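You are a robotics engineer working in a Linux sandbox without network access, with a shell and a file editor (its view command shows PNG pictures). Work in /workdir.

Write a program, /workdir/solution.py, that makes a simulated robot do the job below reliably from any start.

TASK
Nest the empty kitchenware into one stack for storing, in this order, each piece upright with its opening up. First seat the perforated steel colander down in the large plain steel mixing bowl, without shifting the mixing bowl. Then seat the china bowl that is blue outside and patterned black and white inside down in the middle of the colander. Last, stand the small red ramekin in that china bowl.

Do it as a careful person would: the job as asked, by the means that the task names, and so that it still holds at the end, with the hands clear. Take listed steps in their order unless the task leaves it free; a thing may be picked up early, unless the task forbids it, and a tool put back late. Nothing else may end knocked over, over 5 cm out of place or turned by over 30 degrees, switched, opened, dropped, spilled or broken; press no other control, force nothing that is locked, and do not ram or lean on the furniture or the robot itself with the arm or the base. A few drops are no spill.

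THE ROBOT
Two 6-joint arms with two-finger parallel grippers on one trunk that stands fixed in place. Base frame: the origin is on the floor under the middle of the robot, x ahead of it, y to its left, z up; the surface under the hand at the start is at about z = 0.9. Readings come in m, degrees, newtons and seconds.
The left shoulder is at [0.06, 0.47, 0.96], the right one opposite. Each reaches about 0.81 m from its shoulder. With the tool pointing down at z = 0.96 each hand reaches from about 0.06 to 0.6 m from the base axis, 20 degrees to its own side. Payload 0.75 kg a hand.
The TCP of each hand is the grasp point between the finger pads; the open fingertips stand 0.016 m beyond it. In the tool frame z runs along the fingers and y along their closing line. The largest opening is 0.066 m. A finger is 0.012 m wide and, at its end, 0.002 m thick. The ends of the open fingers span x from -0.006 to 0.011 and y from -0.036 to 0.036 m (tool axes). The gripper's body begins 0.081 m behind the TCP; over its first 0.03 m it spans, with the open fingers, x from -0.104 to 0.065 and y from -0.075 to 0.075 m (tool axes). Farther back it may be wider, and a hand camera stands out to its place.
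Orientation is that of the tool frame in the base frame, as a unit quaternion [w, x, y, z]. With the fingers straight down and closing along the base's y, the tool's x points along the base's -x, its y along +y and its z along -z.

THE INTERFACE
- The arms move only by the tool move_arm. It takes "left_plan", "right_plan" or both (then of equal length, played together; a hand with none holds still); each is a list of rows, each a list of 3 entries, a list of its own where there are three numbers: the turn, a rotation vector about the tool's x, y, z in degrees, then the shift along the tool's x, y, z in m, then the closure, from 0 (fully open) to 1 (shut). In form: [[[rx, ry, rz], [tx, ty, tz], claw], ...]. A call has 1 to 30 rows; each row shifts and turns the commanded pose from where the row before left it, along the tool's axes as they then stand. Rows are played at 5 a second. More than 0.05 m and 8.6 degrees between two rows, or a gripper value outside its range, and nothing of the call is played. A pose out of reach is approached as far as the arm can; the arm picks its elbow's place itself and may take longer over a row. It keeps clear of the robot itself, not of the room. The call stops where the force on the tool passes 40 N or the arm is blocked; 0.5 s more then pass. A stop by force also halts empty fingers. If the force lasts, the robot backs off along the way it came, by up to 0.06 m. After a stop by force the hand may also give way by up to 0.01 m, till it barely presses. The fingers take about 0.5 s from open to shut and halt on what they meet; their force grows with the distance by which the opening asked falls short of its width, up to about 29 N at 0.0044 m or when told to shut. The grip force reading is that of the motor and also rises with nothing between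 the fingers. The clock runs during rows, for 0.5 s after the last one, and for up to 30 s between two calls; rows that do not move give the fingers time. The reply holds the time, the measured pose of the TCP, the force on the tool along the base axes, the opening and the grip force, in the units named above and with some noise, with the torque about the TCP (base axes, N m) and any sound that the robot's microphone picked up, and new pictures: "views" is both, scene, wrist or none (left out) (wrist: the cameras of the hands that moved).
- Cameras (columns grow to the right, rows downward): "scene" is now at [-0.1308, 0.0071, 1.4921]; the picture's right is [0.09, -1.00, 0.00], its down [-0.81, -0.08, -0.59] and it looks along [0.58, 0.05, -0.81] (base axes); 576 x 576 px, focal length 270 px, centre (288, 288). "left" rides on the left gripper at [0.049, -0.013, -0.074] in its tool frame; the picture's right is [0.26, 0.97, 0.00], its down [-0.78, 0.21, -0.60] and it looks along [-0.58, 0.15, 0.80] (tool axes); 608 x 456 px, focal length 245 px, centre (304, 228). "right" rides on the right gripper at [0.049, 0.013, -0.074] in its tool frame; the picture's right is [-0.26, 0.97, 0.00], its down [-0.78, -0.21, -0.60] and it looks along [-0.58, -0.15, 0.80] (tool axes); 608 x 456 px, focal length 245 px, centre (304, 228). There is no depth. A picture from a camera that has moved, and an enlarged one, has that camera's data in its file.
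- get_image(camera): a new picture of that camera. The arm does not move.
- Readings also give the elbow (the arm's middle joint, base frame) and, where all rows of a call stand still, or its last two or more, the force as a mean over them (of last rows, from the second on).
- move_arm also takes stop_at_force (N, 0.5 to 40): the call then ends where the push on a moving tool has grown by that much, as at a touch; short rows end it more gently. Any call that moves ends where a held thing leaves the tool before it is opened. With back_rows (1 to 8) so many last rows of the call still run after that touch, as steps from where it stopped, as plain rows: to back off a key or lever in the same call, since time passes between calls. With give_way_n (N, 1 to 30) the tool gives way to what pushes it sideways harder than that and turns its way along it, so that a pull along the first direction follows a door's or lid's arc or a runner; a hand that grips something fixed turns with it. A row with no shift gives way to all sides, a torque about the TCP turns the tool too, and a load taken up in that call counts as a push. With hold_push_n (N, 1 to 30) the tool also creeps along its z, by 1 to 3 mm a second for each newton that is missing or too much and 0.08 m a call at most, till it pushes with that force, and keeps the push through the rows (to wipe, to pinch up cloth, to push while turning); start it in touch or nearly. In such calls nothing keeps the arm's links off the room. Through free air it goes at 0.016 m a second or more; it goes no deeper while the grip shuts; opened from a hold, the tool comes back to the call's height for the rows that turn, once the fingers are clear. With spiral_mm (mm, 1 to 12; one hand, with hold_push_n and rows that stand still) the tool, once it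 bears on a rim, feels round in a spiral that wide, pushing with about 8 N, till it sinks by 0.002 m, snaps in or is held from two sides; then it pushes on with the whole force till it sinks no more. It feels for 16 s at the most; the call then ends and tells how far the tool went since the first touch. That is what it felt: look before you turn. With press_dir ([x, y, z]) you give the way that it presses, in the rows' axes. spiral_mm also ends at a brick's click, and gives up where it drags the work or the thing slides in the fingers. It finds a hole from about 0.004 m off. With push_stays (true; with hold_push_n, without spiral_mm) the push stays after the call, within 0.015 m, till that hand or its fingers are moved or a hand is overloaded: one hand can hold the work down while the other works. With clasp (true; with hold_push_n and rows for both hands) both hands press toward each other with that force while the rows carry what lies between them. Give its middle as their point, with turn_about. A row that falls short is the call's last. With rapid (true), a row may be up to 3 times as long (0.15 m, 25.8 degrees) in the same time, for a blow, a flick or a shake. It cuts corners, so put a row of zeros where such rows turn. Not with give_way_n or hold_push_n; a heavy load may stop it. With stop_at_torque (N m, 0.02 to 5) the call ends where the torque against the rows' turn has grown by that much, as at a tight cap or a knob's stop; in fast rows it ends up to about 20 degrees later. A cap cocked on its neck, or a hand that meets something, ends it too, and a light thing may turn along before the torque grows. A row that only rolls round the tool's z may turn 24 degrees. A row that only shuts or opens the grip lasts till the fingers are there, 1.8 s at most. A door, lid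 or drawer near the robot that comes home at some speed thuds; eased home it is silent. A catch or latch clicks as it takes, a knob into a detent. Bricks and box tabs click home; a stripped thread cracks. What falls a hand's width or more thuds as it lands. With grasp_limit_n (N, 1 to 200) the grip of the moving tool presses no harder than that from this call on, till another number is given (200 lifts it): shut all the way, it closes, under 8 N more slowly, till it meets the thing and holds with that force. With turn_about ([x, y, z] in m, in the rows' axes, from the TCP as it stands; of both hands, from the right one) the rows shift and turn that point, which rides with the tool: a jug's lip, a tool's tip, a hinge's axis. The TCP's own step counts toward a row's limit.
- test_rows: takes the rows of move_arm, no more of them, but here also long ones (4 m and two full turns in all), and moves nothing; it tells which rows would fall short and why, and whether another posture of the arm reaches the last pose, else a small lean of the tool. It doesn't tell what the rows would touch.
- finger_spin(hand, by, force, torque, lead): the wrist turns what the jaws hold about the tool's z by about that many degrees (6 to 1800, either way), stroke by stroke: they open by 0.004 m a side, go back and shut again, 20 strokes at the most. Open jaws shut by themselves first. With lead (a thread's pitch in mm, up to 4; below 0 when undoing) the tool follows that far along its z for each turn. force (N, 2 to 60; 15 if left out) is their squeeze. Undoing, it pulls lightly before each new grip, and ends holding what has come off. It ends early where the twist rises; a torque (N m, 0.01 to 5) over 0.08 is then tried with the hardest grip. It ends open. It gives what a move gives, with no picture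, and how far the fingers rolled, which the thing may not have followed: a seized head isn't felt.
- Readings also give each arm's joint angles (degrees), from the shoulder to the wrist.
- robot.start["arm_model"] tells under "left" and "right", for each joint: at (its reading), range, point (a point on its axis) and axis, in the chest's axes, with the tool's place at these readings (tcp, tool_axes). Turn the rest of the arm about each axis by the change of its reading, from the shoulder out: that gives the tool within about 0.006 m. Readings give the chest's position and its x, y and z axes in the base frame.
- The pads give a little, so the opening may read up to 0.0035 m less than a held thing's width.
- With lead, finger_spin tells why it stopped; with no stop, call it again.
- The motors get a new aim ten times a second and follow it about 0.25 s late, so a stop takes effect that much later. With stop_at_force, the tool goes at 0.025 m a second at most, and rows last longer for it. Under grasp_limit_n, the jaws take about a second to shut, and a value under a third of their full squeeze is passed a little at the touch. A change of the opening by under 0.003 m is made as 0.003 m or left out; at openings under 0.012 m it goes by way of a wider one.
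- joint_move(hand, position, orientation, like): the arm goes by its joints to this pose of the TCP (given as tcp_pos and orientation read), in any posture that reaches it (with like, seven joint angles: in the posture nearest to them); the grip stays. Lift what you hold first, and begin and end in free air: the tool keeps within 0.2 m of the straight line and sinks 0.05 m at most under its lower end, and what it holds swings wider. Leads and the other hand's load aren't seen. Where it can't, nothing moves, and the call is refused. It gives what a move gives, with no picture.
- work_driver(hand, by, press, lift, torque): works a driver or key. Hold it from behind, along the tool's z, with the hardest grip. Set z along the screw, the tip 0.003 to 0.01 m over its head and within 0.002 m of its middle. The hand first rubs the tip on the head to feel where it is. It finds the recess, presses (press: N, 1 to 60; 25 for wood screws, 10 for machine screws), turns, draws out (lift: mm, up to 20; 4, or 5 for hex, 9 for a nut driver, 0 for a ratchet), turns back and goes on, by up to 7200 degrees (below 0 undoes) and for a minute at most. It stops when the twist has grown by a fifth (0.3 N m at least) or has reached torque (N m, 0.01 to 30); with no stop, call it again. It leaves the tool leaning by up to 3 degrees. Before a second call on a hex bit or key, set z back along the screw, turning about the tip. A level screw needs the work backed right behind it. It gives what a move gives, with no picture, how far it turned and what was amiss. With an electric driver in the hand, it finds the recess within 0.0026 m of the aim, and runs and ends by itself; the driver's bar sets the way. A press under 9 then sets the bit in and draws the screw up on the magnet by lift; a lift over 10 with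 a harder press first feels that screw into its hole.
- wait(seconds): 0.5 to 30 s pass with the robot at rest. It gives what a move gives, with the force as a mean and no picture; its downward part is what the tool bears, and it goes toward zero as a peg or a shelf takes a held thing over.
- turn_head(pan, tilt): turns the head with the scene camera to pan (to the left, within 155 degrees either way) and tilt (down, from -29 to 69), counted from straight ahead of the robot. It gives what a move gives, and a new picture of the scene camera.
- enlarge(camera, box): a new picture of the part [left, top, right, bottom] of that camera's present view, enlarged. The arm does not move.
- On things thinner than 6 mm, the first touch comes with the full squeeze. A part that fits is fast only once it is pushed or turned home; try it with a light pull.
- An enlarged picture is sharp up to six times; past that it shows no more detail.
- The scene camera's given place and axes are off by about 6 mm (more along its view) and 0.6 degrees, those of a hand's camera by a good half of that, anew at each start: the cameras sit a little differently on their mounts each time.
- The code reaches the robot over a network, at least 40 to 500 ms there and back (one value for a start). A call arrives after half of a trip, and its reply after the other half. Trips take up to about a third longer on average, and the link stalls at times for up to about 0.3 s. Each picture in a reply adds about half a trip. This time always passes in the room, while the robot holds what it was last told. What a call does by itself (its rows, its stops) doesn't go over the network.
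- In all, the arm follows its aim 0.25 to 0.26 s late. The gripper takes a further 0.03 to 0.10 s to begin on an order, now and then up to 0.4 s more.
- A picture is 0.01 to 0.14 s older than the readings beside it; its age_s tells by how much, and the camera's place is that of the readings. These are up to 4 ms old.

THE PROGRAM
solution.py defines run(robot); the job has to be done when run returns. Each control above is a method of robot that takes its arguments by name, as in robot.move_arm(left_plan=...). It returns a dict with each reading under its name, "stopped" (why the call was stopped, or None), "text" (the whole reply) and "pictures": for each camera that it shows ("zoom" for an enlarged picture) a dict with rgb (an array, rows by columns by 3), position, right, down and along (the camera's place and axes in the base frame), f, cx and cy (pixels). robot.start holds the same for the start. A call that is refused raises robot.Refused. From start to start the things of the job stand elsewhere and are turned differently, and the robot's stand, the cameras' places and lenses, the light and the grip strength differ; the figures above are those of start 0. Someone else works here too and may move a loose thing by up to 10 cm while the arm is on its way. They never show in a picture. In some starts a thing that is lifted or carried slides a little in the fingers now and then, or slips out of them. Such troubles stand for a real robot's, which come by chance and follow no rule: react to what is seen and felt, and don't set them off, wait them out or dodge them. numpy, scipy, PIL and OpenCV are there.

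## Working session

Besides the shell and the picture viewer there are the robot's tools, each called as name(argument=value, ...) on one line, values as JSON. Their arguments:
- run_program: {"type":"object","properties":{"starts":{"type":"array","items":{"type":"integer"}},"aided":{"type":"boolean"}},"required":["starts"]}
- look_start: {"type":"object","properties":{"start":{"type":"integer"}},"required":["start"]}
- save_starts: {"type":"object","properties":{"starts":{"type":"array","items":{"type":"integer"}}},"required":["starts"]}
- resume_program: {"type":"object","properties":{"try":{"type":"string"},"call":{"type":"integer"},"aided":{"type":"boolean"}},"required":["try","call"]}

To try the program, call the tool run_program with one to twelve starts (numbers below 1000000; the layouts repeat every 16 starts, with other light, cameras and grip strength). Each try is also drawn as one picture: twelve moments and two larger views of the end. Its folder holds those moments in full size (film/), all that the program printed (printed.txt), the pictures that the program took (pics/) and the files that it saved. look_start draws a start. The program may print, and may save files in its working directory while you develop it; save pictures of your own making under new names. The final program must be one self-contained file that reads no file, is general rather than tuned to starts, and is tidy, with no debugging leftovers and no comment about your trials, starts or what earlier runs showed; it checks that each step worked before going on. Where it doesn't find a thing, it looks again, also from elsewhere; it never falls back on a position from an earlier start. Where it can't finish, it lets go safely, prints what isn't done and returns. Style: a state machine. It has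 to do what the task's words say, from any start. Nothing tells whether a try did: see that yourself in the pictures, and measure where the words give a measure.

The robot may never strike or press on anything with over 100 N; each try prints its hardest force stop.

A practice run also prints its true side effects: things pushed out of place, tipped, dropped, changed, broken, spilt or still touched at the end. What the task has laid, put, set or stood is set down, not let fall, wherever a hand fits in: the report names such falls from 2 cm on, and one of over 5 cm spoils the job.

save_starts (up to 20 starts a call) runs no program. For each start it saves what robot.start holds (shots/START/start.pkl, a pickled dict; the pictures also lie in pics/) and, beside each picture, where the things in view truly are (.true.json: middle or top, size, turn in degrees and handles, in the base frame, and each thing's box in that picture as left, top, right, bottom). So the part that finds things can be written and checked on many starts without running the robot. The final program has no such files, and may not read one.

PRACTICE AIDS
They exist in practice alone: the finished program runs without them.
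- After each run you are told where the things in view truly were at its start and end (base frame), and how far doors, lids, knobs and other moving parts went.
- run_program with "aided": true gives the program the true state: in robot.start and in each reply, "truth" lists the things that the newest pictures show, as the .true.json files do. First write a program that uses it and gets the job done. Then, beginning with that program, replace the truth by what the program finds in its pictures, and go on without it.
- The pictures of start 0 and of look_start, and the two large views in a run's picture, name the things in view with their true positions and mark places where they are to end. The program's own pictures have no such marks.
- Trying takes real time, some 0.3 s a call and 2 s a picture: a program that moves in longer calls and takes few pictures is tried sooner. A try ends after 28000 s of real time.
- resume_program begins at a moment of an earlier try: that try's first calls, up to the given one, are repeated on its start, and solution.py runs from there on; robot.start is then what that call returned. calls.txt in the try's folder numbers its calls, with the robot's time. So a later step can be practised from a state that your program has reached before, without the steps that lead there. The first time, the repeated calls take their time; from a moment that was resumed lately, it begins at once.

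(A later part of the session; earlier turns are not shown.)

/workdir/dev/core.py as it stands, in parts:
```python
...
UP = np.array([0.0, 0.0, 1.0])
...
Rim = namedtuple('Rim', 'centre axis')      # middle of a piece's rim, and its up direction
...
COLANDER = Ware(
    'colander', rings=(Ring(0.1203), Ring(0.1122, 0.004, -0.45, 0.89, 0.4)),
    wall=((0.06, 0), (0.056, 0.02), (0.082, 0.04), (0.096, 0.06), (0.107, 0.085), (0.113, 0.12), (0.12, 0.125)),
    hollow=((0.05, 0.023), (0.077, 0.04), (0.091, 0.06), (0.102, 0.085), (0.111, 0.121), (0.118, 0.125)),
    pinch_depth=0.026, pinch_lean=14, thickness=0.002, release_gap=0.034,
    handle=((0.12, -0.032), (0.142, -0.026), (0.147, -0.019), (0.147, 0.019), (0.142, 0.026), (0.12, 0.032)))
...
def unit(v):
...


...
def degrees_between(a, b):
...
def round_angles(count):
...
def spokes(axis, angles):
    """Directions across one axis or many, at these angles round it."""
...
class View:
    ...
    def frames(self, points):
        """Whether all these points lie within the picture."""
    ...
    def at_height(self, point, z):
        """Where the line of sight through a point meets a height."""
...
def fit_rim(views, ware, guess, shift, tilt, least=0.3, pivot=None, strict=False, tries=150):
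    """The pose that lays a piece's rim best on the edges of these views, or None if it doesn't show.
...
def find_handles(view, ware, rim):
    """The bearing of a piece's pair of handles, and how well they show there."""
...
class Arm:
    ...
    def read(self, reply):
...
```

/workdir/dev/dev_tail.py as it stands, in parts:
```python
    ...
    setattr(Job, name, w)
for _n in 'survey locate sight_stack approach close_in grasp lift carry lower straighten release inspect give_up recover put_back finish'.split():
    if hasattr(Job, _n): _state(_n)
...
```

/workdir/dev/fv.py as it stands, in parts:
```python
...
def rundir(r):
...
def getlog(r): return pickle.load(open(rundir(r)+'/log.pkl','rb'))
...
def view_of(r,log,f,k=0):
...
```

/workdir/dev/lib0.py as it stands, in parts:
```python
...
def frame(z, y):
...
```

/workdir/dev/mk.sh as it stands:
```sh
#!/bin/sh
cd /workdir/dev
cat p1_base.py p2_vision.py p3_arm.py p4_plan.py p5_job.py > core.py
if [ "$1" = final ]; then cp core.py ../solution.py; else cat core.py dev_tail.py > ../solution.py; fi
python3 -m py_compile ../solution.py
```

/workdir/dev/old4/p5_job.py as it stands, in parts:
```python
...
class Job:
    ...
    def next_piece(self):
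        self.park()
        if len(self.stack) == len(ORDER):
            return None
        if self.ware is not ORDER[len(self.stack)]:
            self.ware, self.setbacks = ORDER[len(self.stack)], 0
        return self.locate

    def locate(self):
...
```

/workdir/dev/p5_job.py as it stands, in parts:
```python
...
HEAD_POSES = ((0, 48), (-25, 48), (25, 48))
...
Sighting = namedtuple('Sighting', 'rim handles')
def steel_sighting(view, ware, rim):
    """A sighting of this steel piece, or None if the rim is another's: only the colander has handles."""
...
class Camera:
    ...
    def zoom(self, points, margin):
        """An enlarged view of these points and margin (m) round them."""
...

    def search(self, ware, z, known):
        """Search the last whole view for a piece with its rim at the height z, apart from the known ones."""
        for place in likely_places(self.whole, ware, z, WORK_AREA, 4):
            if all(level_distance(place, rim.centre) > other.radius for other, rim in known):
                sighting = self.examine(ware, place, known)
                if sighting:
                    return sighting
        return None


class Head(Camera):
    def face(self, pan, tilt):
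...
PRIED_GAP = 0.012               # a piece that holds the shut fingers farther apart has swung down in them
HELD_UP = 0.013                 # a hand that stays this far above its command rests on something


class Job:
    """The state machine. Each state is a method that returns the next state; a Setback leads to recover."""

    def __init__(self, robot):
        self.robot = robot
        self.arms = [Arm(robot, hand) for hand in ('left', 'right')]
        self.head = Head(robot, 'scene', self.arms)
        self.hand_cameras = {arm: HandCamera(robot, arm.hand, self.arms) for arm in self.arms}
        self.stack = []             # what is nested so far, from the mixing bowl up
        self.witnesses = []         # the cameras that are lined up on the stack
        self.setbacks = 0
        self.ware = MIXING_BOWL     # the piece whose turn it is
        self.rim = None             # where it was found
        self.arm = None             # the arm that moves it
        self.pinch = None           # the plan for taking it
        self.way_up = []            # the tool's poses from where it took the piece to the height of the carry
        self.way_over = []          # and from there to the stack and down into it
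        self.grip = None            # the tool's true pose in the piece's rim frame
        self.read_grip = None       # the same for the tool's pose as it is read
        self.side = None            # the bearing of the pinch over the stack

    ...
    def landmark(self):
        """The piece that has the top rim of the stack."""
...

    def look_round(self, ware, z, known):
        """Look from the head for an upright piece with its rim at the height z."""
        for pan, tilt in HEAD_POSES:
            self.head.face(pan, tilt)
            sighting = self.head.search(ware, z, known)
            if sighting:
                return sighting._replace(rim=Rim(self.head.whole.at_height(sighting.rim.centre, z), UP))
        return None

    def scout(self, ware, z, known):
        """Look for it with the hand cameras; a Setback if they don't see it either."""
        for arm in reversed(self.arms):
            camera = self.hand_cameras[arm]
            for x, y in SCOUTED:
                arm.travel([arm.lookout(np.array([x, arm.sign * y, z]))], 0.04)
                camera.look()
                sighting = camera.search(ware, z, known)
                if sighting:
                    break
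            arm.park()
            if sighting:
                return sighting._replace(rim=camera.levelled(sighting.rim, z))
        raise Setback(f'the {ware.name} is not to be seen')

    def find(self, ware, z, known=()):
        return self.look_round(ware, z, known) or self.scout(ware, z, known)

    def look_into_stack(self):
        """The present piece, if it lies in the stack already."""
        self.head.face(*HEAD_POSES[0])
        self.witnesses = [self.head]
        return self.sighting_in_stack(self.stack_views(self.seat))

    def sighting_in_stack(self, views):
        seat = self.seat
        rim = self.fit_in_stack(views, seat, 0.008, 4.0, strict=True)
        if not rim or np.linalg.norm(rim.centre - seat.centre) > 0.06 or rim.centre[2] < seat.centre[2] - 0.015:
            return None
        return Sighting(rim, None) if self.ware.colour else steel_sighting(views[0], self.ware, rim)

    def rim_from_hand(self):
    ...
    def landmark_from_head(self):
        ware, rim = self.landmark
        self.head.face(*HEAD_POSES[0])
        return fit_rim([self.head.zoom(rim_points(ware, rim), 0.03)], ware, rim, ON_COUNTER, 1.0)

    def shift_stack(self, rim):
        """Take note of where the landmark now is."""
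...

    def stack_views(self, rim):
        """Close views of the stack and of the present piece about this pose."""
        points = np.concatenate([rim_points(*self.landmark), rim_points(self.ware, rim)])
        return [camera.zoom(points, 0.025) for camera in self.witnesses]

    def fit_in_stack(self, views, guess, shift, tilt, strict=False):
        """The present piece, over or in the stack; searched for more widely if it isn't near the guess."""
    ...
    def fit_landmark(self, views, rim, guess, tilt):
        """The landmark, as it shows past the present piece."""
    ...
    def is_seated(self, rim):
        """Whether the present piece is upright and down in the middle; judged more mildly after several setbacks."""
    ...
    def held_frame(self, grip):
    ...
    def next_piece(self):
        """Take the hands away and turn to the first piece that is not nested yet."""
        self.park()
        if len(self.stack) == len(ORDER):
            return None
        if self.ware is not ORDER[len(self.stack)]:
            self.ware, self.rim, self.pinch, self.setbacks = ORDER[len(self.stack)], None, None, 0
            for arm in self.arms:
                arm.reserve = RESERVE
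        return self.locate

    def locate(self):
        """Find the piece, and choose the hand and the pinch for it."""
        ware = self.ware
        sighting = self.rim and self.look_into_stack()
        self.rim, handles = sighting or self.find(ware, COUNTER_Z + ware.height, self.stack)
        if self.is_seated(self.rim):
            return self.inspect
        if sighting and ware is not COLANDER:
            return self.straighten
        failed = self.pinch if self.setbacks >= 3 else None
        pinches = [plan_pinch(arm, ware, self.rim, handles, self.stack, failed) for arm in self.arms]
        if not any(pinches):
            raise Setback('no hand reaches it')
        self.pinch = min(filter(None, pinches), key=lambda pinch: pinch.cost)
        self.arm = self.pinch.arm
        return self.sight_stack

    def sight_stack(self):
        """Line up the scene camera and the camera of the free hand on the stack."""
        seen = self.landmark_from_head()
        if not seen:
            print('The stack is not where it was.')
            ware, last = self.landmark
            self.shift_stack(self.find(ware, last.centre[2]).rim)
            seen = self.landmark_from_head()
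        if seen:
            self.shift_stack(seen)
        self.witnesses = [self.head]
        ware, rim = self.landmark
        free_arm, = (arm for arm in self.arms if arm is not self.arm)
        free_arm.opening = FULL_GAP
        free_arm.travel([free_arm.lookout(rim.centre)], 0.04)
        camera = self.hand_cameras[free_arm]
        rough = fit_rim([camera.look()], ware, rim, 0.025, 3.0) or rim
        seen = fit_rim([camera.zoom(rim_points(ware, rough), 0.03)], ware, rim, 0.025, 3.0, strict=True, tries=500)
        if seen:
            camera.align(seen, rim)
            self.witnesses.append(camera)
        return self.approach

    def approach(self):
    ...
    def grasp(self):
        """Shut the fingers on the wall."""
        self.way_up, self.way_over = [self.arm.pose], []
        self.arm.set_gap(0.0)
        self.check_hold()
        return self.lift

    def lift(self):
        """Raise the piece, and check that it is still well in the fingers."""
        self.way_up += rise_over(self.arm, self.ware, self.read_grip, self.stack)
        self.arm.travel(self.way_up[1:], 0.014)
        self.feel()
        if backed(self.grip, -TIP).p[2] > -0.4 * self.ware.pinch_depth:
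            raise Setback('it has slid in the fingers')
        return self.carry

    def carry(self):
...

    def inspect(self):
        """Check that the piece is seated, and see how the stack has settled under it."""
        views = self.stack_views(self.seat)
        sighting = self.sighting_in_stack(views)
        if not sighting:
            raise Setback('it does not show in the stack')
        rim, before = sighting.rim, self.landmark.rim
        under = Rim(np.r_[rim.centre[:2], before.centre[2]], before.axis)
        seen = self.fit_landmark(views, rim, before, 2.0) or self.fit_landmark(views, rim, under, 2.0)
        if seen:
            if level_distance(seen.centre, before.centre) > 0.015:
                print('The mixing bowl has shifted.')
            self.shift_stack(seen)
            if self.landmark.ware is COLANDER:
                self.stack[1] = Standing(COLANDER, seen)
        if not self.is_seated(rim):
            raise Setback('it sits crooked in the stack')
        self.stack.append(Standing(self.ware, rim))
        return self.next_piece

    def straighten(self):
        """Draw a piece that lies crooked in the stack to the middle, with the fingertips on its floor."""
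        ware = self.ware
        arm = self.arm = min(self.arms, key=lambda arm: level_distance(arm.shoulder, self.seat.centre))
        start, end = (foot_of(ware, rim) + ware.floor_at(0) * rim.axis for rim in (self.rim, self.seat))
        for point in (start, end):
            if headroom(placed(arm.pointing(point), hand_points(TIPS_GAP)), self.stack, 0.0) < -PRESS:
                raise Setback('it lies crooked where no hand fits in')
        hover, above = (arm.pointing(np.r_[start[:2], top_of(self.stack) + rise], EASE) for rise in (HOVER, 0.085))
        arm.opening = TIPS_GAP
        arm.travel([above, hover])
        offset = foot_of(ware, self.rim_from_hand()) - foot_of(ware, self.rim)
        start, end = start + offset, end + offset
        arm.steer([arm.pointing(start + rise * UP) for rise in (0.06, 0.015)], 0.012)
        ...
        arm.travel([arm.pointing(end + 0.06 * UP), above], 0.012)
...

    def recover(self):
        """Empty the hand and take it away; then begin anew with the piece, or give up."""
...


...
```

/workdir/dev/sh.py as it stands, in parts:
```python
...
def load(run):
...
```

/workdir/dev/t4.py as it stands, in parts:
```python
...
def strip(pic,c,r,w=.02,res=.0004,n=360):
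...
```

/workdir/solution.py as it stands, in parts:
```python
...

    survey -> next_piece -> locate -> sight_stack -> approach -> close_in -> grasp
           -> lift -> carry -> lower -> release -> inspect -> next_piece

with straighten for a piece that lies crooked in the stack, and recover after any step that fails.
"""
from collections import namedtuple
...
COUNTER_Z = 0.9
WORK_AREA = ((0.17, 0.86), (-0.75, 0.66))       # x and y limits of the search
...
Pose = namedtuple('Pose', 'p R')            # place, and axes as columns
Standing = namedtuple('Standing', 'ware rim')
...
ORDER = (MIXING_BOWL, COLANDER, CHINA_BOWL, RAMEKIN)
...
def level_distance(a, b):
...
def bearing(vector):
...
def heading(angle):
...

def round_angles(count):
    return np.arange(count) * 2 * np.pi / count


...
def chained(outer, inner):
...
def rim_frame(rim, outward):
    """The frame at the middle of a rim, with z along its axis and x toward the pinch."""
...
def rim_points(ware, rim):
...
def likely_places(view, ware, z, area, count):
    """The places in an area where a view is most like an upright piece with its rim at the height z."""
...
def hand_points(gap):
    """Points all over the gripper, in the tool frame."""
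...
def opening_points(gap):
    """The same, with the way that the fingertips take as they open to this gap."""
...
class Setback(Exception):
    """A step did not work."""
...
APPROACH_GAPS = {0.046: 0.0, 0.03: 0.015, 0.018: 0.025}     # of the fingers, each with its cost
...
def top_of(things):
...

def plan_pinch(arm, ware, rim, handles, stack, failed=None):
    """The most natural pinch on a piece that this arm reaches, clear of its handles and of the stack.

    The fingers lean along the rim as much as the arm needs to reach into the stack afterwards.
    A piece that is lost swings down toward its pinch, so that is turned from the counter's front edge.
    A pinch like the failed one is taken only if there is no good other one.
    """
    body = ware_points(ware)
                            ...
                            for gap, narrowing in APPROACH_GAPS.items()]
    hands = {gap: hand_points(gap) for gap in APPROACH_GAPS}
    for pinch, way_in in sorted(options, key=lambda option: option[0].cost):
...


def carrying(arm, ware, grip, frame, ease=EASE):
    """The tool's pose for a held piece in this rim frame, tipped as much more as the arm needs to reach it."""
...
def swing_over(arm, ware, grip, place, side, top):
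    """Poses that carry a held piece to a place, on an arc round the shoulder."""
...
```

```bash
cd /workdir && for s in 5 6 7 8; do echo "=== $s"; awk '/^LOST/{f=1} f' runs/029_start$s/dev.txt | grep -v "err=\[ *-\?[0-9]\{3\}" | cut -c1-190 | head -42; done
```

```text
=== 5
LOST 0.154 began 0.179 stopped 0.008 bowl was [392.5  -0.8] ('mix', [0.397, 0.065, 0.983], 47) ('col', [0.405, 0.147, 1.008], 6)
colander: lost on purpose
== recover colander t=34.9
   #22 l t=37.3 p=[ 331.3   92.4 1166.8] lag=[ 0.5  0.1 -0.7] F=18 gap=22.1 over=-17 
   #23 l t=39.1 p=[ 327.3   97.8 1185.6] lag=[-0.8  1.9  2.7] F=30 gap=22.1 over=-10 
   #24 l t=41.1 p=[ 327.    97.5 1185.6] lag=[-1.1  1.6  2.7] F=3 gap=33.9 over=-10 
   #25 l t=44.3 p=[ 302.6  471.  1159.2] lag=[ 2.7  1.  -0.8] F=15 gap=33.9 over=-43 
   #26 r t=47.5 p=[ 296.7 -469.8 1164.1] lag=[-3.2  0.2  4.1] F=7 gap=65.9 over=-43 
== locate colander t=47.5
   #28 fit col s s=0.09 FAIL move=[3.9 4.6 8.4] axis=[-5.8  1.1] err=[  -2.4 -144.4  -27.2] true=[ 405.  147. 1008.] tilt 6
   #28 fit col s s=0.23 FAIL move=[-15.9  42.   49.5] axis=[ 12.3 -30.1] err=[-41.8 -72.9  24.6] true=[ 405.  147. 1008.] tilt 6
   #37 fit col s s=0.55 move=[-15.    2.1  15.4] axis=[1.4 0.6] err=[ 53.5  14.4 -30. ] true=[ 405.  147. 1008.] tilt 6
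      find_handles 74 0.19
      find_handles 110 0.32
   #40 fit col s s=0.59 move=[-13.6   6.2  14.2] axis=[1.7 1.7] err=[ 44.5   7.4 -31.3] true=[ 405.  147. 1008.] tilt 6
      find_handles 94 0.35
   #42 r t=65.7 p=[ 316.2 -381.5 1301.6] lag=[-3.4 -1.6  1.8] F=24 gap=65.9 over=-24 
      find_handles 106 0.31
   #46 r t=70.3 p=[ 406.  -182.3 1244. ] lag=[-1.5 -4.   0.1] F=24 gap=65.9 over=-20 
      find_handles 0 0.30
   #51 r t=75.6 p=[ 208.6 -229.1 1305.4] lag=[ 3.4  5.6 -7. ] F=14 gap=65.9 over=-21 
      find_handles 54 0.33
   #56 r t=81.7 p=[ 297.3 -470.4 1164.2] lag=[-2.6 -0.4  4.2] F=8 gap=65.9 over=-43 
   #57 l t=83.8 p=[ 316.3  385.2 1300.9] lag=[-3.3  5.3  1.1] F=22 gap=33.9 over=-24 
   #61 l t=88.5 p=[ 404.7  184.4 1245.5] lag=[-2.8  6.1  1.6] F=23 gap=33.9 over=-20 
   #64 l t=92.5 p=[ 205.5  234.1 1308.8] lag=[ 0.3 -0.6 -3.6] F=16 gap=33.9 over=-21 
      find_handles 159 0.33
      find_handles 177 0.22
      find_handles 80 0.13
   #70 l t=99.1 p=[ 298.9  472.4 1165.4] lag=[-1.   2.4  5.4] F=9 gap=33.9 over=-43 
colander: the colander is not to be seen
== recover colander t=99.1
Not done: nesting the colander, the china bowl, the ramekin.
 END mixing bowl [0.397, 0.065, 0.983] tilt 47 [0.831, 1.135]
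 END colander [0.405, 0.147, 1.008] tilt 6 [0.933, 1.083]
 END china bowl [0.326, -0.28, 0.937] tilt 0 [0.9, 0.975]
 END ramekin [0.603, -0.296, 0.923] tilt 0 [0.9, 0.946]
=== 6
LOST 0.182 began 0.199 stopped 0.034 bowl was [ 398.3 -103.1] ('mix', [0.377, -0.032, 0.983], 47) ('col', [0.375, 0.048, 1.006], 15)
colander: lost on purpose
== recover colander t=30.5
   #23 l t=33.2 p=[ 332.6   13.6 1160.7] lag=[0.5 0.4 0.7] F=8 gap=22.0 over=-14 
   #24 l t=34.8 p=[ 333.1   19.6 1167.4] lag=[ 0.5 -2.6 -5.8] F=15 gap=22.0 over=-11 
   #25 l t=36.9 p=[ 332.8   19.7 1167.5] lag=[ 0.2 -2.5 -5.7] F=5 gap=34.1 over=-11 
   #26 l t=40.3 p=[ 301.3  468.9 1157. ] lag=[ 1.2 -1.2 -3. ] F=15 gap=34.1 over=-43 
   #27 r t=42.8 p=[ 296.9 -470.5 1162.9] lag=[-3.  -0.6  2.9] F=8 gap=66.0 over=-43 
== locate colander t=42.8
   #29 fit col s s=0.09 FAIL move=[-1.1 -1.1  2. ] axis=[-1.9  1.6] err=[  24.3 -153.9  -32. ] true=[ 375.   48. 1006.] tilt 15
   #29 fit col s s=0.17 FAIL move=[  8.  -12.1  36.8] axis=[ 10.3 -11.8] err=[  20.  -150.3    5.2] true=[ 375.   48. 1006.] tilt 15
      find_handles 50 0.27
      find_handles 106 0.31
   #36 fit col s s=0.48 move=[-1.1  4.4 -5.3] axis=[-2.6 -0.6] err=[ 81.7  12.  -48.7] true=[ 375.   48. 1006.] tilt 15
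      find_handles 99 0.29
      find_handles 84 0.37
   #41 r t=54.2 p=[ 314.9 -382.9 1299.4] lag=[-4.7 -3.  -0.4] F=22 gap=66.0 over=-24 
      find_handles 112 0.36
   #46 r t=58.1 p=[ 405.4 -183.6 1244. ] lag=[-2.1 -5.3  0.1] F=22 gap=66.0 over=-20 
   #49 r t=61.4 p=[ 204.6 -234.9 1307.1] lag=[-0.6 -0.3 -5.3] F=12 gap=66.0 over=-20 
   #53 r t=65.5 p=[ 296.7 -470.9 1160.6] lag=[-3.2 -1.   0.6] F=7 gap=66.0 over=-43 
   #54 l t=67.5 p=[ 315.5  384.6 1300.6] lag=[-4.2  4.7  0.8] F=20 gap=34.1 over=-24 
      find_handles 148 0.26
   #57 l t=70.5 p=[ 405.6  184.4 1245.6] lag=[-1.9  6.   1.7] F=22 gap=34.1 over=-20 
      find_handles 69 0.55
      looks_like_steel NO
   #60 l t=73.7 p=[ 205.7  233.7 1308.1] lag=[ 0.4 -1.  -4.3] F=11 gap=34.1 over=-20 
      find_handles 154 0.32
   #64 fit col l s=0.44 FAIL move=[11.7  1.   9.1] axis=[ 1.9 -6.4] err=[  64.7 -355.   -34. ] true=[ 375.   48. 1006.] tilt 15
   #66 l t=78.3 p=[ 297.   471.7 1160.9] lag=[-3.1  1.6  0.9] F=7 gap=34.1 over=-43 
colander: the colander is not to be seen
== recover colander t=78.3
Not done: nesting the colander, the china bowl, the ramekin.
 END mixing bowl [0.377, -0.033, 0.983] tilt 47 [0.812, 1.155]
 END colander [0.375, 0.048, 1.006] tilt 15 [0.9, 1.111]
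 END china bowl [0.368, -0.43, 0.937] tilt 0 [0.9, 0.975]
 END ramekin [0.668, -0.308, 0.923] tilt 0 [0.9, 0.946]
=== 7
LOST 0.162 began 0.177 stopped 0.049 bowl was [ 397.6 -125.3] ('mix', [0.43, -0.066, 0.984], 46) ('col', [0.468, -0.017, 0.999], 8)
colander: lost on purpose
== recover colander t=39.1
   #23 l t=41.8 p=[ 329.4   -3.5 1158.5] lag=[ 0.3  0.8 -0.1] F=14 gap=22.1 over=-18 
   #24 l t=43.7 p=[ 333.     4.7 1160.3] lag=[  1.9  -1.4 -10.3] F=13 gap=22.1 over=-16 
   #25 l t=46.4 p=[ 333.6    5.2 1160. ] lag=[  2.5  -0.9 -10.6] F=4 gap=34.1 over=-16 
   #26 l t=50.1 p=[ 299.6  473.3 1159.5] lag=[-0.4  3.4 -0.5] F=12 gap=34.1 over=-43 
   #27 r t=53.0 p=[ 295.5 -473.2 1162. ] lag=[-4.5 -3.1  2. ] F=8 gap=66.0 over=-43 
== locate colander t=53.0
   #29 fit col s s=0.18 FAIL move=[-4.  -3.8 -4.2] axis=[6.  7.2] err=[ -92.  -111.9  -28.3] true=[479. -25. 997.] tilt 4
      find_handles 162 0.26
   #34 fit col s s=0.70 move=[-35.8   2.6  21.5] axis=[-1.5 -1.9] err=[ 21.8  -0.3 -13. ] true=[479. -25. 997.] tilt 4
      find_handles 141 0.71
      plan_pinch left 108 [r 112 d 21 [ 38. -27.]] gap 0.046 cost 54.9
      plan_pinch right -122 [r 111 d 26 [14. -0.]] gap 0.046 cost 16.9
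== sight_stack colander t=56.7
   #36 fit mix s s=0.12 FAIL move=[-13.8 -13.2  -0.9] axis=[0.6 1.1] err=[-56.8 -66.7 -21.4] true=[440. -73. 983.] tilt 47
The stack is not where it was.
   #40 fit mix s s=0.56 move=[ 6.9  8.1 -8.4] axis=[-1.8 -3. ] err=[ 98.9  44.5 -28.8] true=[440. -73. 983.] tilt 47
      find_handles 144 0.33
   #42 fit mix s s=0.53 move=[ 4.3 -1.  -3.1] axis=[-1.2 -3.3] err=[ 90.9  44.2 -23.5] true=[440. -73. 983.] tilt 47
   #43 l t=74.0 p=[ 333.2  179.5 1274.6] lag=[-5.6  7.7  5.1] F=25 gap=66.0 over=-15 
   #44 fit mix l s=0.67 move=[-23.3 -19.7  -4.6] axis=[ 2.2 -2.3] err=[ 63.9  23.4 -25. ] true=[440. -73. 983.] tilt 47
   #45 fit mix l s=0.77 move=[-35.9 -13.2   1.6] axis=[ 0.3 -4.3] err=[ 53.3  32.2 -18.7] true=[440. -73. 983.] tilt 47
== approach colander t=74.0
   #46 r t=79.7 p=[ 458.9 -141.3 1088.2] lag=[-2.2 -3.3  4.4] F=28 gap=46.1 over=-17 
== close_in colander t=79.7
   #47 fit col r s=0.37 move=[11.7 -4.7  6.6] axis=[-2.4  0.2] err=[ 64.   -8.5 -27.9] true=[479. -25. 997.] tilt 4
   #48 r t=82.9 p=[ 484.6 -130.6 1030.7] lag=[ 1.4 -4.3  8.1] F=8 gap=46.1 over=-32 
   #49 r t=84.6 p=[ 486.  -129.3 1026.6] lag=[ 5.1 -5.5 15.3] F=28 gap=46.3 over=-35 
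== grasp colander t=84.6
   #50 r t=91.3 p=[ 481.6 -123.8 1018.8] lag=[0.7 0.  7.5] F=5 gap=26.2 over=-35 
colander: it hangs askew in the fingers
== recover colander t=91.3
== put_back colander t=91.3
   #51 r t=93.2 p=[ 482.8 -124.9 1019.2] lag=[-2.5  4.4  0.1] F=14 gap=25.9 over=-34 
   #52 r t=95.1 p=[ 483.9 -127.5 1018.1] lag=[-1.4  1.8 -1. ] F=11 gap=31.2 over=-34 
   #53 r t=97.0 p=[ 480.5 -131.7 1021.2] lag=[ -2.1   1.  -13.3] F=11 gap=31.2 over=-31 
   #54 r t=98.8 p=[ 480.8 -132.3 1022.5] lag=[ -1.8   0.4 -12. ] F=12 gap=34.3 over=-31 
   #55 r t=101.3 p=[ 475.7 -138.6 1066. ] lag=[ -0.8   1.7 -13.3] F=14 gap=34.1 over=-16 
   #56 r t=103.2 p=[ 476.  -139.7 1107. ] lag=[  2.9   1.6 -16.1] F=32 gap=34.1 over=-16 
   #57 r t=106.5 p=[ 301.4 -473.  1153.8] lag=[ 1.4 -2.9 -6.2] F=15 gap=34.1 over=-43 
=== 8
LOST 0.162 began 0.19 stopped 0.044 bowl was [393.7 -57.3] ('mix', [0.394, -0.015, 0.983], 47) ('col', [0.396, 0.065, 1.004], 8)
colander: lost on purpose
== recover colander t=34.6
   #23 l t=36.8 p=[ 327.    72.  1164.4] lag=[-0.2  0.   0.3] F=1 gap=22.0 over=-16 
   #24 l t=38.5 p=[ 324.2   79.1 1183. ] lag=[-1.4  2.1  3.8] F=30 gap=22.0 over=-9 
   #25 l t=40.4 p=[ 324.3   78.8 1183.1] lag=[-1.3  1.8  3.9] F=5 gap=34.0 over=-9 
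   #26 l t=43.5 p=[ 304.1  469.5 1156.7] lag=[ 4.  -0.3 -3.3] F=16 gap=34.0 over=-43 
   #27 r t=46.4 p=[ 298.6 -474.1 1158.6] lag=[-1.3 -3.9 -1.4] F=8 gap=65.9 over=-43 
== locate colander t=46.4
   #29 fit col s s=0.13 FAIL move=[16.8 -5.4 18.3] axis=[-1.4 -2.2] err=[  16.  -125.3  -13.6] true=[ 396.   65. 1004.] tilt 8
   #29 fit col s s=0.25 FAIL move=[13.3 48.2 19.6] axis=[  8.8 -25.5] err=[  1.5 -46.3  -5.1] true=[ 396.   65. 1004.] tilt 8
   #31 fit col s s=0.64 move=[-23.4  -6.3  12.9] axis=[-1.9 -5.2] err=[ 32.7  -0.6 -28.3] true=[ 396.   65. 1004.] tilt 8
      find_handles 87 0.65
      plan_pinch left 118 [r 111 d 26 [14. -0.]] gap 0.046 cost 18.8
      plan_pinch right -126 [r 111 d 26 [14. -0.]] gap 0.046 cost 21.4
== sight_stack colander t=49.4
   #33 fit mix s s=0.07 FAIL move=[  0.1 -18.8   0.5] axis=[-0.5  0.2] err=[  0.4 -61.4 -20. ] true=[394. -15. 983.] tilt 47
The stack is not where it was.
   #35 fit mix s s=0.62 move=[ 4.1 -4.5 -3.2] axis=[-0.  -6.8] err=[ 50.1  77.9 -23.3] true=[394. -15. 983.] tilt 47
      find_handles 16 0.12
   #37 fit mix s s=0.62 move=[ 2.1  0.1 -1.8] axis=[ 0.2 -6.7] err=[ 48.2  77.6 -21.8] true=[394. -15. 983.] tilt 47
   #38 r t=60.9 p=[ 275.6 -176.6 1277.1] lag=[-1.9 -5.3 -1.1] F=21 gap=65.9 over=-24 
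   #39 fit mix r s=0.43 move=[-36.7  44.4  52.6] axis=[-1.4  4.2] err=[ 13.2 110.1  32.3] true=[394. -15. 983.] tilt 47
   #40 fit mix r s=0.52 move=[ 5.2 69.7 23.6] axis=[-0.5  3.4] err=[ 54.  136.2   3.3] true=[394. -15. 983.] tilt 47
== approach colander t=60.9
   #41 l t=65.4 p=[ 382.7  176.3 1089.5] lag=[1.1 2.4 5.7] F=11 gap=46.1 over=-84 
== close_in colander t=65.4
   #42 fit col l s=0.38 move=[-19.    5.5   7.4] axis=[-3.2 -0.6] err=[ 28.4  -1.5 -32. ] true=[ 398.   68. 1002.] tilt 2
   #43 l t=68.1 p=[ 370.   166.6 1034.1] lag=[ 1.1  3.1 11.6] F=12 gap=46.3 over=-127 
   #44 l t=69.8 p=[ 371.7  163.1 1018.1] lag=[1.5 1.9 9.3] F=8 gap=46.2 over=-130 
== grasp colander t=69.8
   #45 l t=71.9 p=[ 370.5  162.4 1016.2] lag=[0.3 1.2 7.4] F=5 gap=0.0 over=-130 
colander: it is not in the fingers
== recover colander t=71.9
   #46 l t=74.2 p=[ 370.4  161.9 1016.2] lag=[0.2 0.7 7.4] F=1 gap=22.0 over=-130 
   #47 l t=75.9 p=[ 366.1  164.4 1017.9] lag=[-1.5 -0.1 -6.4] F=10 gap=22.1 over=-125 
   #48 l t=78.2 p=[ 366.3  164.2 1018.9] lag=[-1.3 -0.3 -5.4] F=8 gap=34.3 over=-125 
   #49 l t=80.5 p=[ 362.2  168.2 1056.6] lag=[  0.5  -3.5 -12.6] F=10 gap=34.3 over=-106 
   #50 l t=82.2 p=[ 359.6  171.3 1121.4] lag=[-0.9 -0.1 -2.5] F=15 gap=34.2 over=-69 
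   #51 l t=84.9 p=[ 303.   470.7 1157.8] lag=[ 2.9  0.9 -2.2] F=15 gap=34.2 over=-43 
Not done: nesting the colander, the china bowl, the ramekin.
 END mixing bowl [0.395, -0.012, 0.988] tilt 51 [0.831, 1.144]
```

```bash
cd /workdir/dev && cp solution_v2.py ../solution.py && sed -n 1,60p t48.py; echo ----; sed -n 1,40p fv.py; python3 - <<'E'
import pickle
L=pickle.load(open('/workdir/runs/029_start5/log.pkl','rb'))
print(L['log'][27].keys()); print(L['fits'][-1].keys(), L['fits'][-1]['views'][0].keys())
print([ (t['name'],t) for t in L['log'][27]['truth'] if t['name']=='colander'])
E
```

```text
from fv import *
for s in range(8):
    r=f'26_{s}'; log=getlog(r); out=[]
    for d in log['log']:
        if d['call']=='get_image':
            t=[x for x in d['truth'] if x['name']=='colander']
            if not t: continue
            fn,cam=picfile(r,log,d['n']); pic=dict(d['cams'][cam]); pic['rgb']=np.asarray(Image.open(fn).convert('RGB'))
            v=View(pic); g=Rim(np.array(t[0]['centre'])+.0625*UP,UP)
            f=fit_rim([v],COLANDER,g,.025,3.6,strict=True,tries=500)
            out.append((cam[0],f and round(float(find_handles(v,COLANDER,f)[1]),2)))
    print(s,out)
----
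"""fv.py RUN_START cols scale n1 n2 ...: overlays of the fits made at these calls"""
from tools import *
import glob, core
from core import *
WN={w.name:w for w in ORDER}
def rundir(r):
    a,b=r.split('_'); return f'/workdir/runs/{int(a):03d}_start{b}'
def getlog(r): return pickle.load(open(rundir(r)+'/log.pkl','rb'))
def picfile(r,log,n):
    d=log['log'][n]; cam=list(d['cams'])[0]
    k=sum(len(x['cams']) for x in log['log'][1:n])
    files=sorted(f for f in glob.glob(rundir(r)+'/pics/*.png') if '/000_' not in f)
    assert files[k].endswith(cam+'.png'),(files[k],cam)
    return files[k],cam
def view_of(r,log,f,k=0):
    d=f['views'][k]
    fn,cam=picfile(r,log,d['n'])
    pic=dict(log['log'][d['n']]['cams'][cam]); pic['rgb']=np.asarray(Image.open(fn).convert('RGB'))
    v=View(pic); v.axes=d['axes']; v.eye=d['eye']
    v.free=np.unpackbits(d['free'])[:v.free.size].reshape(v.free.shape).astype(np.float32)
    return v
def views_of(r,log,f): return [view_of(r,log,f,k) for k in range(len(f['views']))]
def over(v,w,rim,s=1,col=(0,255,0),im=None):
    if im is None:
        im=(255*(v.rgb/255)**.6).astype(np.uint8).copy()
        e=cv2.morphologyEx(v.free,cv2.MORPH_GRADIENT,np.ones((2,2)))>0; im[e]=(255,0,255)
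        im=cv2.resize(im,None,fx=s,fy=s,interpolation=cv2.INTER_CUBIC)
    o=Outline.of_rims(v,w,rim.centre[None],rim.axis[None],120)
    draw(im,o.pixels[0][o.seen[0]]+.5,col,s); return im
if __name__=='__main__':
    ims=[]; s=float(sys.argv[2])
    for a in sys.argv[3:]:
        r,ns=a.split(':'); log=getlog(r)
        for n in ns.split(','):
            fs=[f for f in log['fits'] if f['n']==int(n)]
            for k in range(len(fs[0]['views'])):
                v=view_of(r,log,fs[0],k); im=None
                for f,col in zip(fs,[(0,255,0),(255,255,0),(0,255,255),(255,0,0)]*3): im=over(v,WN[f['ware']],Rim(*f['rim']),s,col,im)
                ims.append(im)
    mont(ims,'/workdir/pics/a.png',int(sys.argv[1]))
dict_keys(['stopped', 'text', 'clock', 'left_tcp_pos', 'left_orientation', 'left_force', 'left_torque', 'left_finger_gap', 'left_grasp_force', 'left_joint angles', 'left_elbow', 'right_tcp_pos', 'right_orientation', 'right_force', 'right_torque', 'right_finger_gap', 'right_grasp_force', 'right_joint angles', 'right_elbow', 'chest position', 'chest axes', 'head pan, tilt', 'truth', 'call', 'kw', 'n', 'cams'])
dict_keys(['n', 'ware', 'guess', 'shift', 'tilt', 'kw', 'rim', 'ok', 'support', 'truth', 'state', 'views']) dict_keys(['n', 'cam', 'eye', 'axes', 'free'])
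[('colander', {'name': 'colander', 'centre': [0.405, 0.147, 1.008], 'size': [0.3, 0.236, 0.125], 'yaw': -93.0, 'tilt': 6, 'foot_top_z': [0.933, 1.083], 'handles': [[0.393, 0.001, 1.067], [0.406, 0.295, 1.065]]})]
```

```bash
cd /workdir/dev && cat > t50.py <<'E'
from fv import *
import sys
np.set_printoptions(precision=1,suppress=True,linewidth=200)
runs=['28_9']+[f'29_{s}' for s in (5,6,7,8,9,0,10,11)]+['28_1','28_8']
for r in runs:
    log=getlog(r); done=0
    lost=[int(l.split()[0][1:]) for l in open(rundir(r)+'/dev.txt').read().split('LOST')[0].split('\n') if l.strip().startswith('#')][-1]
    for f in log['fits']:
        if f['n']<=lost or f['views'][0]['cam']!='scene' or len(f['views'])>1: continue
        T={t['name']:t for t in log['log'][f['n']]['truth']}
        if 'colander' not in T: continue
        t=T['colander']; c=np.array(t['centre']); h=np.mean(t['handles'],0)+.005*UP
        axis=unit(h-c) if t['tilt']>1 else UP
        true=Rim(c+.0625*axis,axis)
        v=view_of(r,log,f)
        if not v.frames(true.centre+.12*spokes(axis,round_angles(24))): continue
        if getattr(sys,'_last',None)==(r,f['n']): continue
        sys._last=(r,f['n'])
        out=[]
        for z,sh,ti in ((1.045,.025,6.),(1.065,.016,6.)):
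            g=Rim(v.at_height(true.centre,z)+[.004,-.004,0],UP)
            fit=fit_rim([v],COLANDER,g,sh,ti,strict=True,tries=300)
            out.append('none' if not fit else f"err {(fit.centre-true.centre)*1000} z {fit.centre[2]*1000:.0f} ax {degrees_between(fit.axis,axis):.0f} h {find_handles(v,COLANDER,fit)[1]:.2f}")
        print(r,f['n'],'true z',round(true.centre[2]*1000),'tilt',t['tilt'],'|',*out,sep=' ')
        done+=1
        if done>=3: break
E
python3 t50.py
```

```text
28_9 31 true z 1066 tilt 10 | err [ 21.2  -5.  -12.8] z 1053 ax 2 h 0.80 err [14.4 -7.7 -7.6] z 1058 ax 1 h 0.79
28_9 35 true z 1066 tilt 10 | err [ 49.4   1.5 -21.4] z 1044 ax 4 h 0.31 err [13.3 -8.1 -6.4] z 1059 ax 1 h 0.56
28_9 37 true z 1066 tilt 10 | err [ 49.5   1.4 -21.2] z 1045 ax 4 h 0.30 err [11.9 -8.5 -5.2] z 1061 ax 1 h 0.51
29_5 37 true z 1070 tilt 6 | err [-3.8 -1.5 -0.5] z 1070 ax 0 h 0.75 err [-3.4 -1.5 -0.9] z 1069 ax 0 h 0.75
29_5 40 true z 1070 tilt 6 | err [-6.2 -2.4 -5.7] z 1065 ax 0 h 0.79 err [-6.5 -2.5 -5.4] z 1065 ax 0 h 0.79
29_6 36 true z 1067 tilt 15 | err [ 0.2 -4.3 -3.1] z 1064 ax 0 h 0.70 err [-0.4 -4.5 -2.6] z 1064 ax 0 h 0.70
29_7 34 true z 1059 tilt 4 | err [13.3 -0.5 -8. ] z 1051 ax 0 h 0.78 err [11.1 -0.7 -6.4] z 1053 ax 0 h 0.80
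29_7 40 true z 1059 tilt 4 | err [17.   0.3 -9.9] z 1050 ax 1 h 0.74 err [ 8.2 -1.2 -4.9] z 1054 ax 0 h 0.79
29_7 42 true z 1059 tilt 4 | err [14.   0.  -7.9] z 1051 ax 1 h 0.75 err [ 9.1 -0.9 -5.1] z 1054 ax 0 h 0.78
29_8 31 true z 1066 tilt 8 | err [ 21.8  -1.  -21.8] z 1044 ax 2 h 0.73 err [ 15.6  -2.7 -16.8] z 1049 ax 2 h 0.81
29_8 35 true z 1066 tilt 8 | err [ 10.3  -5.  -13. ] z 1053 ax 1 h 0.37 err [ 5.7 -5.5 -8.8] z 1057 ax 1 h 0.37
29_8 37 true z 1066 tilt 8 | err [ 10.1  -5.2 -13.1] z 1053 ax 1 h 0.34 err [  9.4  -5.2 -12.3] z 1054 ax 1 h 0.36
29_9 32 true z 1024 tilt 0 | err [ 10.9 -11.   -4.8] z 1020 ax 0 h 0.76 err [  9.5 -11.5  -3.7] z 1021 ax 0 h 0.76
29_0 30 true z 1024 tilt 0 | err [10.1  7.9 -4.4] z 1020 ax 0 h 0.70 err [ 9.1  7.5 -3.6] z 1021 ax 0 h 0.70
29_11 33 true z 1026 tilt 0 | err [15.8  0.7 -7.6] z 1018 ax 1 h 0.72 err [ 4.1 -4.3  2.5] z 1028 ax 1 h 0.69
28_1 31 true z 1024 tilt 0 | err [ 3.9 -2.8 -3.1] z 1021 ax 0 h 0.76 err [ 3.5 -2.9 -2.7] z 1022 ax 0 h 0.76
28_8 29 true z 1024 tilt 0 | err [-3.2 -8.9 -2. ] z 1023 ax 0 h 0.73 err [-3.4 -9.1 -1.7] z 1023 ax 0 h 0.73
```

```bash
cd /workdir/dev && mkdir -p old7 && cp p?_*.py old7/ && python3 - <<'E'
import re
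def sub(fn, old, new):
    s=open(fn).read(); assert s.count(old)==1,(fn,s.count(old),old); open(fn,'w').write(s.replace(old,new))
import glob
def where(old):
    fs=[f for f in sorted(glob.glob('p[1-5]_*.py')) if old in open(f).read()]
    assert len(fs)==1,(fs,old); return fs[0]
def rep(old,new): sub(where(old),old,new)

rep('''    survey -> next_piece -> locate -> sight_stack -> approach -> close_in -> grasp
           -> lift -> carry -> lower -> release -> inspect -> next_piece

with straighten for a piece that lies crooked in the stack, and recover after any step that fails.
''','''    survey -> next_piece -> locate -> locate_stack -> choose_pinch -> sight_stack -> approach
           -> close_in -> grasp -> lift -> carry -> lower -> release -> inspect -> next_piece

with straighten for a piece that lies crooked in the stack, set_aside for one that keeps the
stack from standing upright, and recover after any step that fails.
''')

rep('''def round_angles(count):''','''def area_round(point, reach):
    return [(value - reach, value + reach) for value in point[:2]]


def round_angles(count):''')

rep('''    def search(self, ware, z, known):
        """Search the last whole view for a piece with its rim at the height z, apart from the known ones."""
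        for place in likely_places(self.whole, ware, z, WORK_AREA, 4):''','''    def search(self, ware, z, known, area):
        """Search an area in the last whole view for a piece with its rim at the height z, apart from the known ones."""
        for place in likely_places(self.whole, ware, z, area, 4):''')

# planning
rep('''def plan_pinch(arm, ware, rim, handles, stack, failed=None):
    """The most natural pinch on a piece that this arm reaches, clear of its handles and of the stack.

    The fingers lean along the rim as much as the arm needs to reach into the stack afterwards.
    A piece that is lost swings down toward its pinch, so that is turned from the counter's front edge.
    A pinch like the failed one is taken only if there is no good other one.
    """''','''def plan_pinch(arm, ware, rim, handles, stack, tipped, failed):
    """The most natural pinch on a piece that this arm reaches, clear of its handles and of the stack.

    The fingers lean along the rim as much as the arm needs to reach into the stack afterwards.
    A piece that is lost swings down toward its pinch, so that is turned from the counter's front edge.
    The half of the rim toward a tipped stack is left alone. A pinch like the failed one is taken
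    only if there is no good other one.
    """''')
rep('''                continue
            pose = chained(rim_frame(rim, heading(side)), astride)''','''                continue
            if tipped and heading(side) @ (stack[0].rim.centre - rim.centre) > 0:
                continue
            pose = chained(rim_frame(rim, heading(side)), astride)''')
rep('''    hands = {gap: hand_points(gap) for gap in APPROACH_GAPS}''','''    hands = {gap: opening_points(gap) for gap in APPROACH_GAPS}''')

# job
rep('''HELD_UP = 0.013                 # a hand that stays this far above its command rests on something
''','''HELD_UP = 0.013                 # a hand that stays this far above its command rests on something
MOST_SHIFT = 0.2                # the stack is looked for this far from its last place
PROPPED = 0.04                  # on the wall of the tipped mixing bowl the colander lies this much higher

Origin = namedtuple('Origin', 'arm frame')      # the arm that first took a piece, and the rim frame that it read
''')
rep('''        self.rim = None             # where it was found
''','''        self.rim = None             # where it was found
        self.handles = None         # the bearing of its handles
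        self.origin = None          # where it first stood
        self.tipped = False         # whether it keeps the stack from standing upright
''')
rep('''    def look_round(self, ware, z, known):''','''    def look_round(self, ware, z, known, area):''')
rep('''self.head.search(ware, z, known)''','''self.head.search(ware, z, known, area)''')
rep('''    def scout(self, ware, z, known):''','''    def scout(self, ware, z, known, area):''')
rep('''camera.search(ware, z, known)''','''camera.search(ware, z, known, area)''')
rep('''        return self.look_round(ware, z, known) or self.scout(ware, z, known)

    def look_into_stack(self):
        """The present piece, if it lies in the stack already."""
        self.head.face(*HEAD_POSES[0])
        self.witnesses = [self.head]
        return self.sighting_in_stack(self.stack_views(self.seat))

    def sighting_in_stack(self, views):
        seat = self.seat
        rim = self.fit_in_stack(views, seat, 0.008, 4.0, strict=True)
        if not rim or np.linalg.norm(rim.centre - seat.centre) > 0.06 or rim.centre[2] < seat.centre[2] - 0.015:
            return None
        return Sighting(rim, None) if self.ware.colour else steel_sighting(views[0], self.ware, rim)
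''','''        return self.look_round(ware, z, known, WORK_AREA) or self.scout(ware, z, known, WORK_AREA)

    def look_into_stack(self):
        """The present piece, if it lies in the stack; then also note how the stack has settled under it."""
        seat = self.seat
        views = self.stack_views(seat)
        rim = self.fit_in_stack(views, seat, 0.008, 4.0, strict=True)
        if not rim or np.linalg.norm(rim.centre - seat.centre) > 0.06 or rim.centre[2] < seat.centre[2] - 0.015:
            return None
        sighting = Sighting(rim, None) if self.ware.colour else steel_sighting(views[0], self.ware, rim)
        if sighting:
            self.settle_stack(views, rim)
        return sighting

    def look_onto_stack(self):
        """The colander, if it lies on the wall of the mixing bowl and holds that tipped."""
        if self.ware is not COLANDER or not self.origin or self.landmark_from_head():
            return None
        centre = self.landmark.rim.centre
        for place in likely_places(self.head.whole, COLANDER, centre[2] + PROPPED, area_round(centre, MOST_SHIFT), 3):
            guess = Rim(place, UP)
            view = self.head.zoom(rim_points(COLANDER, guess), 0.035)
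            rim = fit_rim([view], COLANDER, guess, 0.016, 6.0, strict=True, tries=300)
            sighting = rim and rim.centre[2] > centre[2] + 0.4 * PROPPED and steel_sighting(view, COLANDER, rim)
            if sighting:
                return sighting
        return None
''')
rep('''    def stack_views(self, rim):''','''    def settle_stack(self, views, rim):
        """The same, by what shows of it round the present piece."""
        before = self.landmark.rim
        under = Rim(np.r_[rim.centre[:2], before.centre[2]], before.axis)
        seen = self.fit_landmark(views, rim, before, 2.0) or self.fit_landmark(views, rim, under, 2.0)
        if seen:
            if level_distance(seen.centre, before.centre) > 0.015:
                print('The mixing bowl has shifted.')
            self.shift_stack(seen)
            if self.landmark.ware is COLANDER:
                self.stack[1] = Standing(COLANDER, seen)

    def stack_views(self, rim):''')
rep('''            self.ware, self.rim, self.pinch, self.setbacks = ORDER[len(self.stack)], None, None, 0
''','''            self.ware, self.setbacks = ORDER[len(self.stack)], 0
            self.rim = self.origin = self.pinch = None
''')
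s=open('p5_job.py').read()
a=s.index('    def locate(self):'); b=s.index("        ware, rim = self.landmark\n        free_arm,")
s=s[:a]+'''    def locate(self):
        """Find the piece; one that has been worked on may lie in the stack or on it."""
        ware, inside = self.ware, None
        self.witnesses = [self.head]
        if self.rim:
            self.head.face(*HEAD_POSES[0])
            inside = self.look_into_stack()
        sighting = inside or self.look_onto_stack() or self.find(ware, COUNTER_Z + ware.height, self.stack)
        self.rim, self.handles = sighting
        if self.is_seated(self.rim):
            return self.inspect
        return self.straighten if inside and ware is not COLANDER else self.locate_stack

    def locate_stack(self):
        """Find the stack anew; if it doesn't show upright, the piece may have come to lie against it."""
        self.tipped = False
        seen = self.landmark_from_head()
        if not seen:
            print('The stack is not where it was.')
            ware, (centre, _) = self.landmark
            wanted = ware, centre[2], [Standing(self.ware, self.rim)], area_round(centre, MOST_SHIFT)
            sighting = self.look_round(*wanted)
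            nearer = self.origin and level_distance(self.origin.frame.p, centre) - level_distance(self.rim.centre, centre)
            if not sighting and nearer and nearer > 0.03:
                self.tipped = True
                return self.choose_pinch
            self.shift_stack((sighting or self.scout(*wanted)).rim)
            seen = self.landmark_from_head()
        if seen:
            self.shift_stack(seen)
        return self.choose_pinch

    def choose_pinch(self):
        """Choose the hand and the pinch for the piece."""
        failed = self.pinch if self.setbacks >= 3 else None
        pinches = [plan_pinch(arm, self.ware, self.rim, self.handles, self.stack, self.tipped, failed)
                   for arm in ([self.origin.arm] if self.tipped else self.arms)]
        if not any(pinches):
            raise Setback('no hand reaches it')
        self.pinch = min(filter(None, pinches), key=lambda pinch: pinch.cost)
        self.arm = self.pinch.arm
        return self.approach if self.tipped else self.sight_stack

    def sight_stack(self):
        """Line up the camera of the free hand on the stack."""
'''+s[b:]
open('p5_job.py','w').write(s)
rep('''        self.way_up, self.way_over = [self.arm.pose], []
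''','''        self.way_up, self.way_over = [self.arm.pose], []
        self.origin = self.origin or Origin(self.arm, self.held_frame(self.pinch.astride))
''')
rep('''            raise Setback('it has slid in the fingers')
        return self.carry
''','''            raise Setback('it has slid in the fingers')
        return self.set_aside if self.tipped else self.carry
''')
s=open('p5_job.py').read()
a=s.index('    def inspect(self):'); b=s.index("    def straighten(self):")
s=s[:a]+'''    def inspect(self):
        """Check that the piece is seated."""
        sighting = self.look_into_stack()
        if not sighting:
            raise Setback('it does not show in the stack')
        if not self.is_seated(sighting.rim):
            raise Setback('it sits crooked in the stack')
        self.stack.append(Standing(self.ware, sighting.rim))
        return self.next_piece

'''+s[b:]
open('p5_job.py','w').write(s)
rep('''    def recover(self):''','''    def set_aside(self):
        """Have the piece put back where it first stood, a little farther from the stack."""
        arm, ware, (place, axes) = self.arm, self.ware, self.origin.frame
        place = place + 0.025 * heading(bearing(place - self.seat.centre))
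        over = swing_over(arm, ware, self.read_grip, place, bearing(axes[:, 0]), top_of(self.stack))
        self.way_up = [carrying(arm, ware, self.grip, Pose(place, axes), 0.0), over[-1]]
        self.way_over = over[::-1]
        raise Setback('it had to be lifted off the stack')

    def recover(self):''')
E
sed -i "s/for _n in 'survey locate sight_stack/for _n in 'survey locate locate_stack set_aside sight_stack/" dev_tail.py
./mk.sh final && awk 'length>120{print FILENAME": "FNR}' ../solution.py; python3 -m pyflakes ../solution.py 2>/dev/null; sed -n '/^class Job/,/def rim_from_hand/p' ../solution.py | head -130; cp solution_v2.py ../solution.py
```

```text
../solution.py: 1205
class Job:
    """The state machine. Each state is a method that returns the next state; a Setback leads to recover."""

    def __init__(self, robot):
        self.robot = robot
        self.arms = [Arm(robot, hand) for hand in ('left', 'right')]
        self.head = Head(robot, 'scene', self.arms)
        self.hand_cameras = {arm: HandCamera(robot, arm.hand, self.arms) for arm in self.arms}
        self.stack = []             # what is nested so far, from the mixing bowl up
        self.witnesses = []         # the cameras that are lined up on the stack
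        self.setbacks = 0
        self.ware = MIXING_BOWL     # the piece whose turn it is
        self.rim = None             # where it was found
        self.handles = None         # the bearing of its handles
        self.origin = None          # where it first stood
        self.tipped = False         # whether it keeps the stack from standing upright
        self.arm = None             # the arm that moves it
        self.pinch = None           # the plan for taking it
        self.way_up = []            # the tool's poses from where it took the piece to the height of the carry
        self.way_over = []          # and from there to the stack and down into it
        self.grip = None            # the tool's true pose in the piece's rim frame
        self.read_grip = None       # the same for the tool's pose as it is read
        self.side = None            # the bearing of the pinch over the stack

    def run(self):
        state = self.survey
        while state and self.setbacks <= MAX_SETBACKS + 3:
            try:
                state = state()
            except (Setback, self.robot.Refused) as problem:
                print(f'{self.ware.name}: {problem}')
                self.setbacks += 1
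                state = self.recover
        left = [ware.name for ware in ORDER[max(1, len(self.stack)):]]
        print(f'Not done: nesting the {", the ".join(left)}.' if left else 'All pieces are nested.')

    @property
    def landmark(self):
        """The piece that has the top rim of the stack."""
        return self.stack[:2][-1]

    @property
    def seat(self):
        return seat_in(self.stack[-1], self.ware)

    # ------------------------------------------------------------ looking

    def look_round(self, ware, z, known, area):
        """Look from the head for an upright piece with its rim at the height z."""
        for pan, tilt in HEAD_POSES:
            self.head.face(pan, tilt)
            sighting = self.head.search(ware, z, known, area)
            if sighting:
                return sighting._replace(rim=Rim(self.head.whole.at_height(sighting.rim.centre, z), UP))
        return None

    def scout(self, ware, z, known, area):
        """Look for it with the hand cameras; a Setback if they don't see it either."""
        for arm in reversed(self.arms):
            camera = self.hand_cameras[arm]
            for x, y in SCOUTED:
                arm.travel([arm.lookout(np.array([x, arm.sign * y, z]))], 0.04)
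                camera.look()
                sighting = camera.search(ware, z, known, area)
                if sighting:
                    break
            arm.park()
            if sighting:
                return sighting._replace(rim=camera.levelled(sighting.rim, z))
        raise Setback(f'the {ware.name} is not to be seen')

    def find(self, ware, z, known=()):
        return self.look_round(ware, z, known, WORK_AREA) or self.scout(ware, z, known, WORK_AREA)

    def look_into_stack(self):
        """The present piece, if it lies in the stack; then also note how the stack has settled under it."""
        seat = self.seat
        views = self.stack_views(seat)
        rim = self.fit_in_stack(views, seat, 0.008, 4.0, strict=True)
        if not rim or np.linalg.norm(rim.centre - seat.centre) > 0.06 or rim.centre[2] < seat.centre[2] - 0.015:
            return None
        sighting = Sighting(rim, None) if self.ware.colour else steel_sighting(views[0], self.ware, rim)
        if sighting:
            self.settle_stack(views, rim)
        return sighting

    def look_onto_stack(self):
        """The colander, if it lies on the wall of the mixing bowl and holds that tipped."""
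        if self.ware is not COLANDER or not self.origin or self.landmark_from_head():
            return None
        centre = self.landmark.rim.centre
        for place in likely_places(self.head.whole, COLANDER, centre[2] + PROPPED, area_round(centre, MOST_SHIFT), 3):
            guess = Rim(place, UP)
            view = self.head.zoom(rim_points(COLANDER, guess), 0.035)
            rim = fit_rim([view], COLANDER, guess, 0.016, 6.0, strict=True, tries=300)
            sighting = rim and rim.centre[2] > centre[2] + 0.4 * PROPPED and steel_sighting(view, COLANDER, rim)
            if sighting:
                return sighting
        return None

    def rim_from_hand(self):
```

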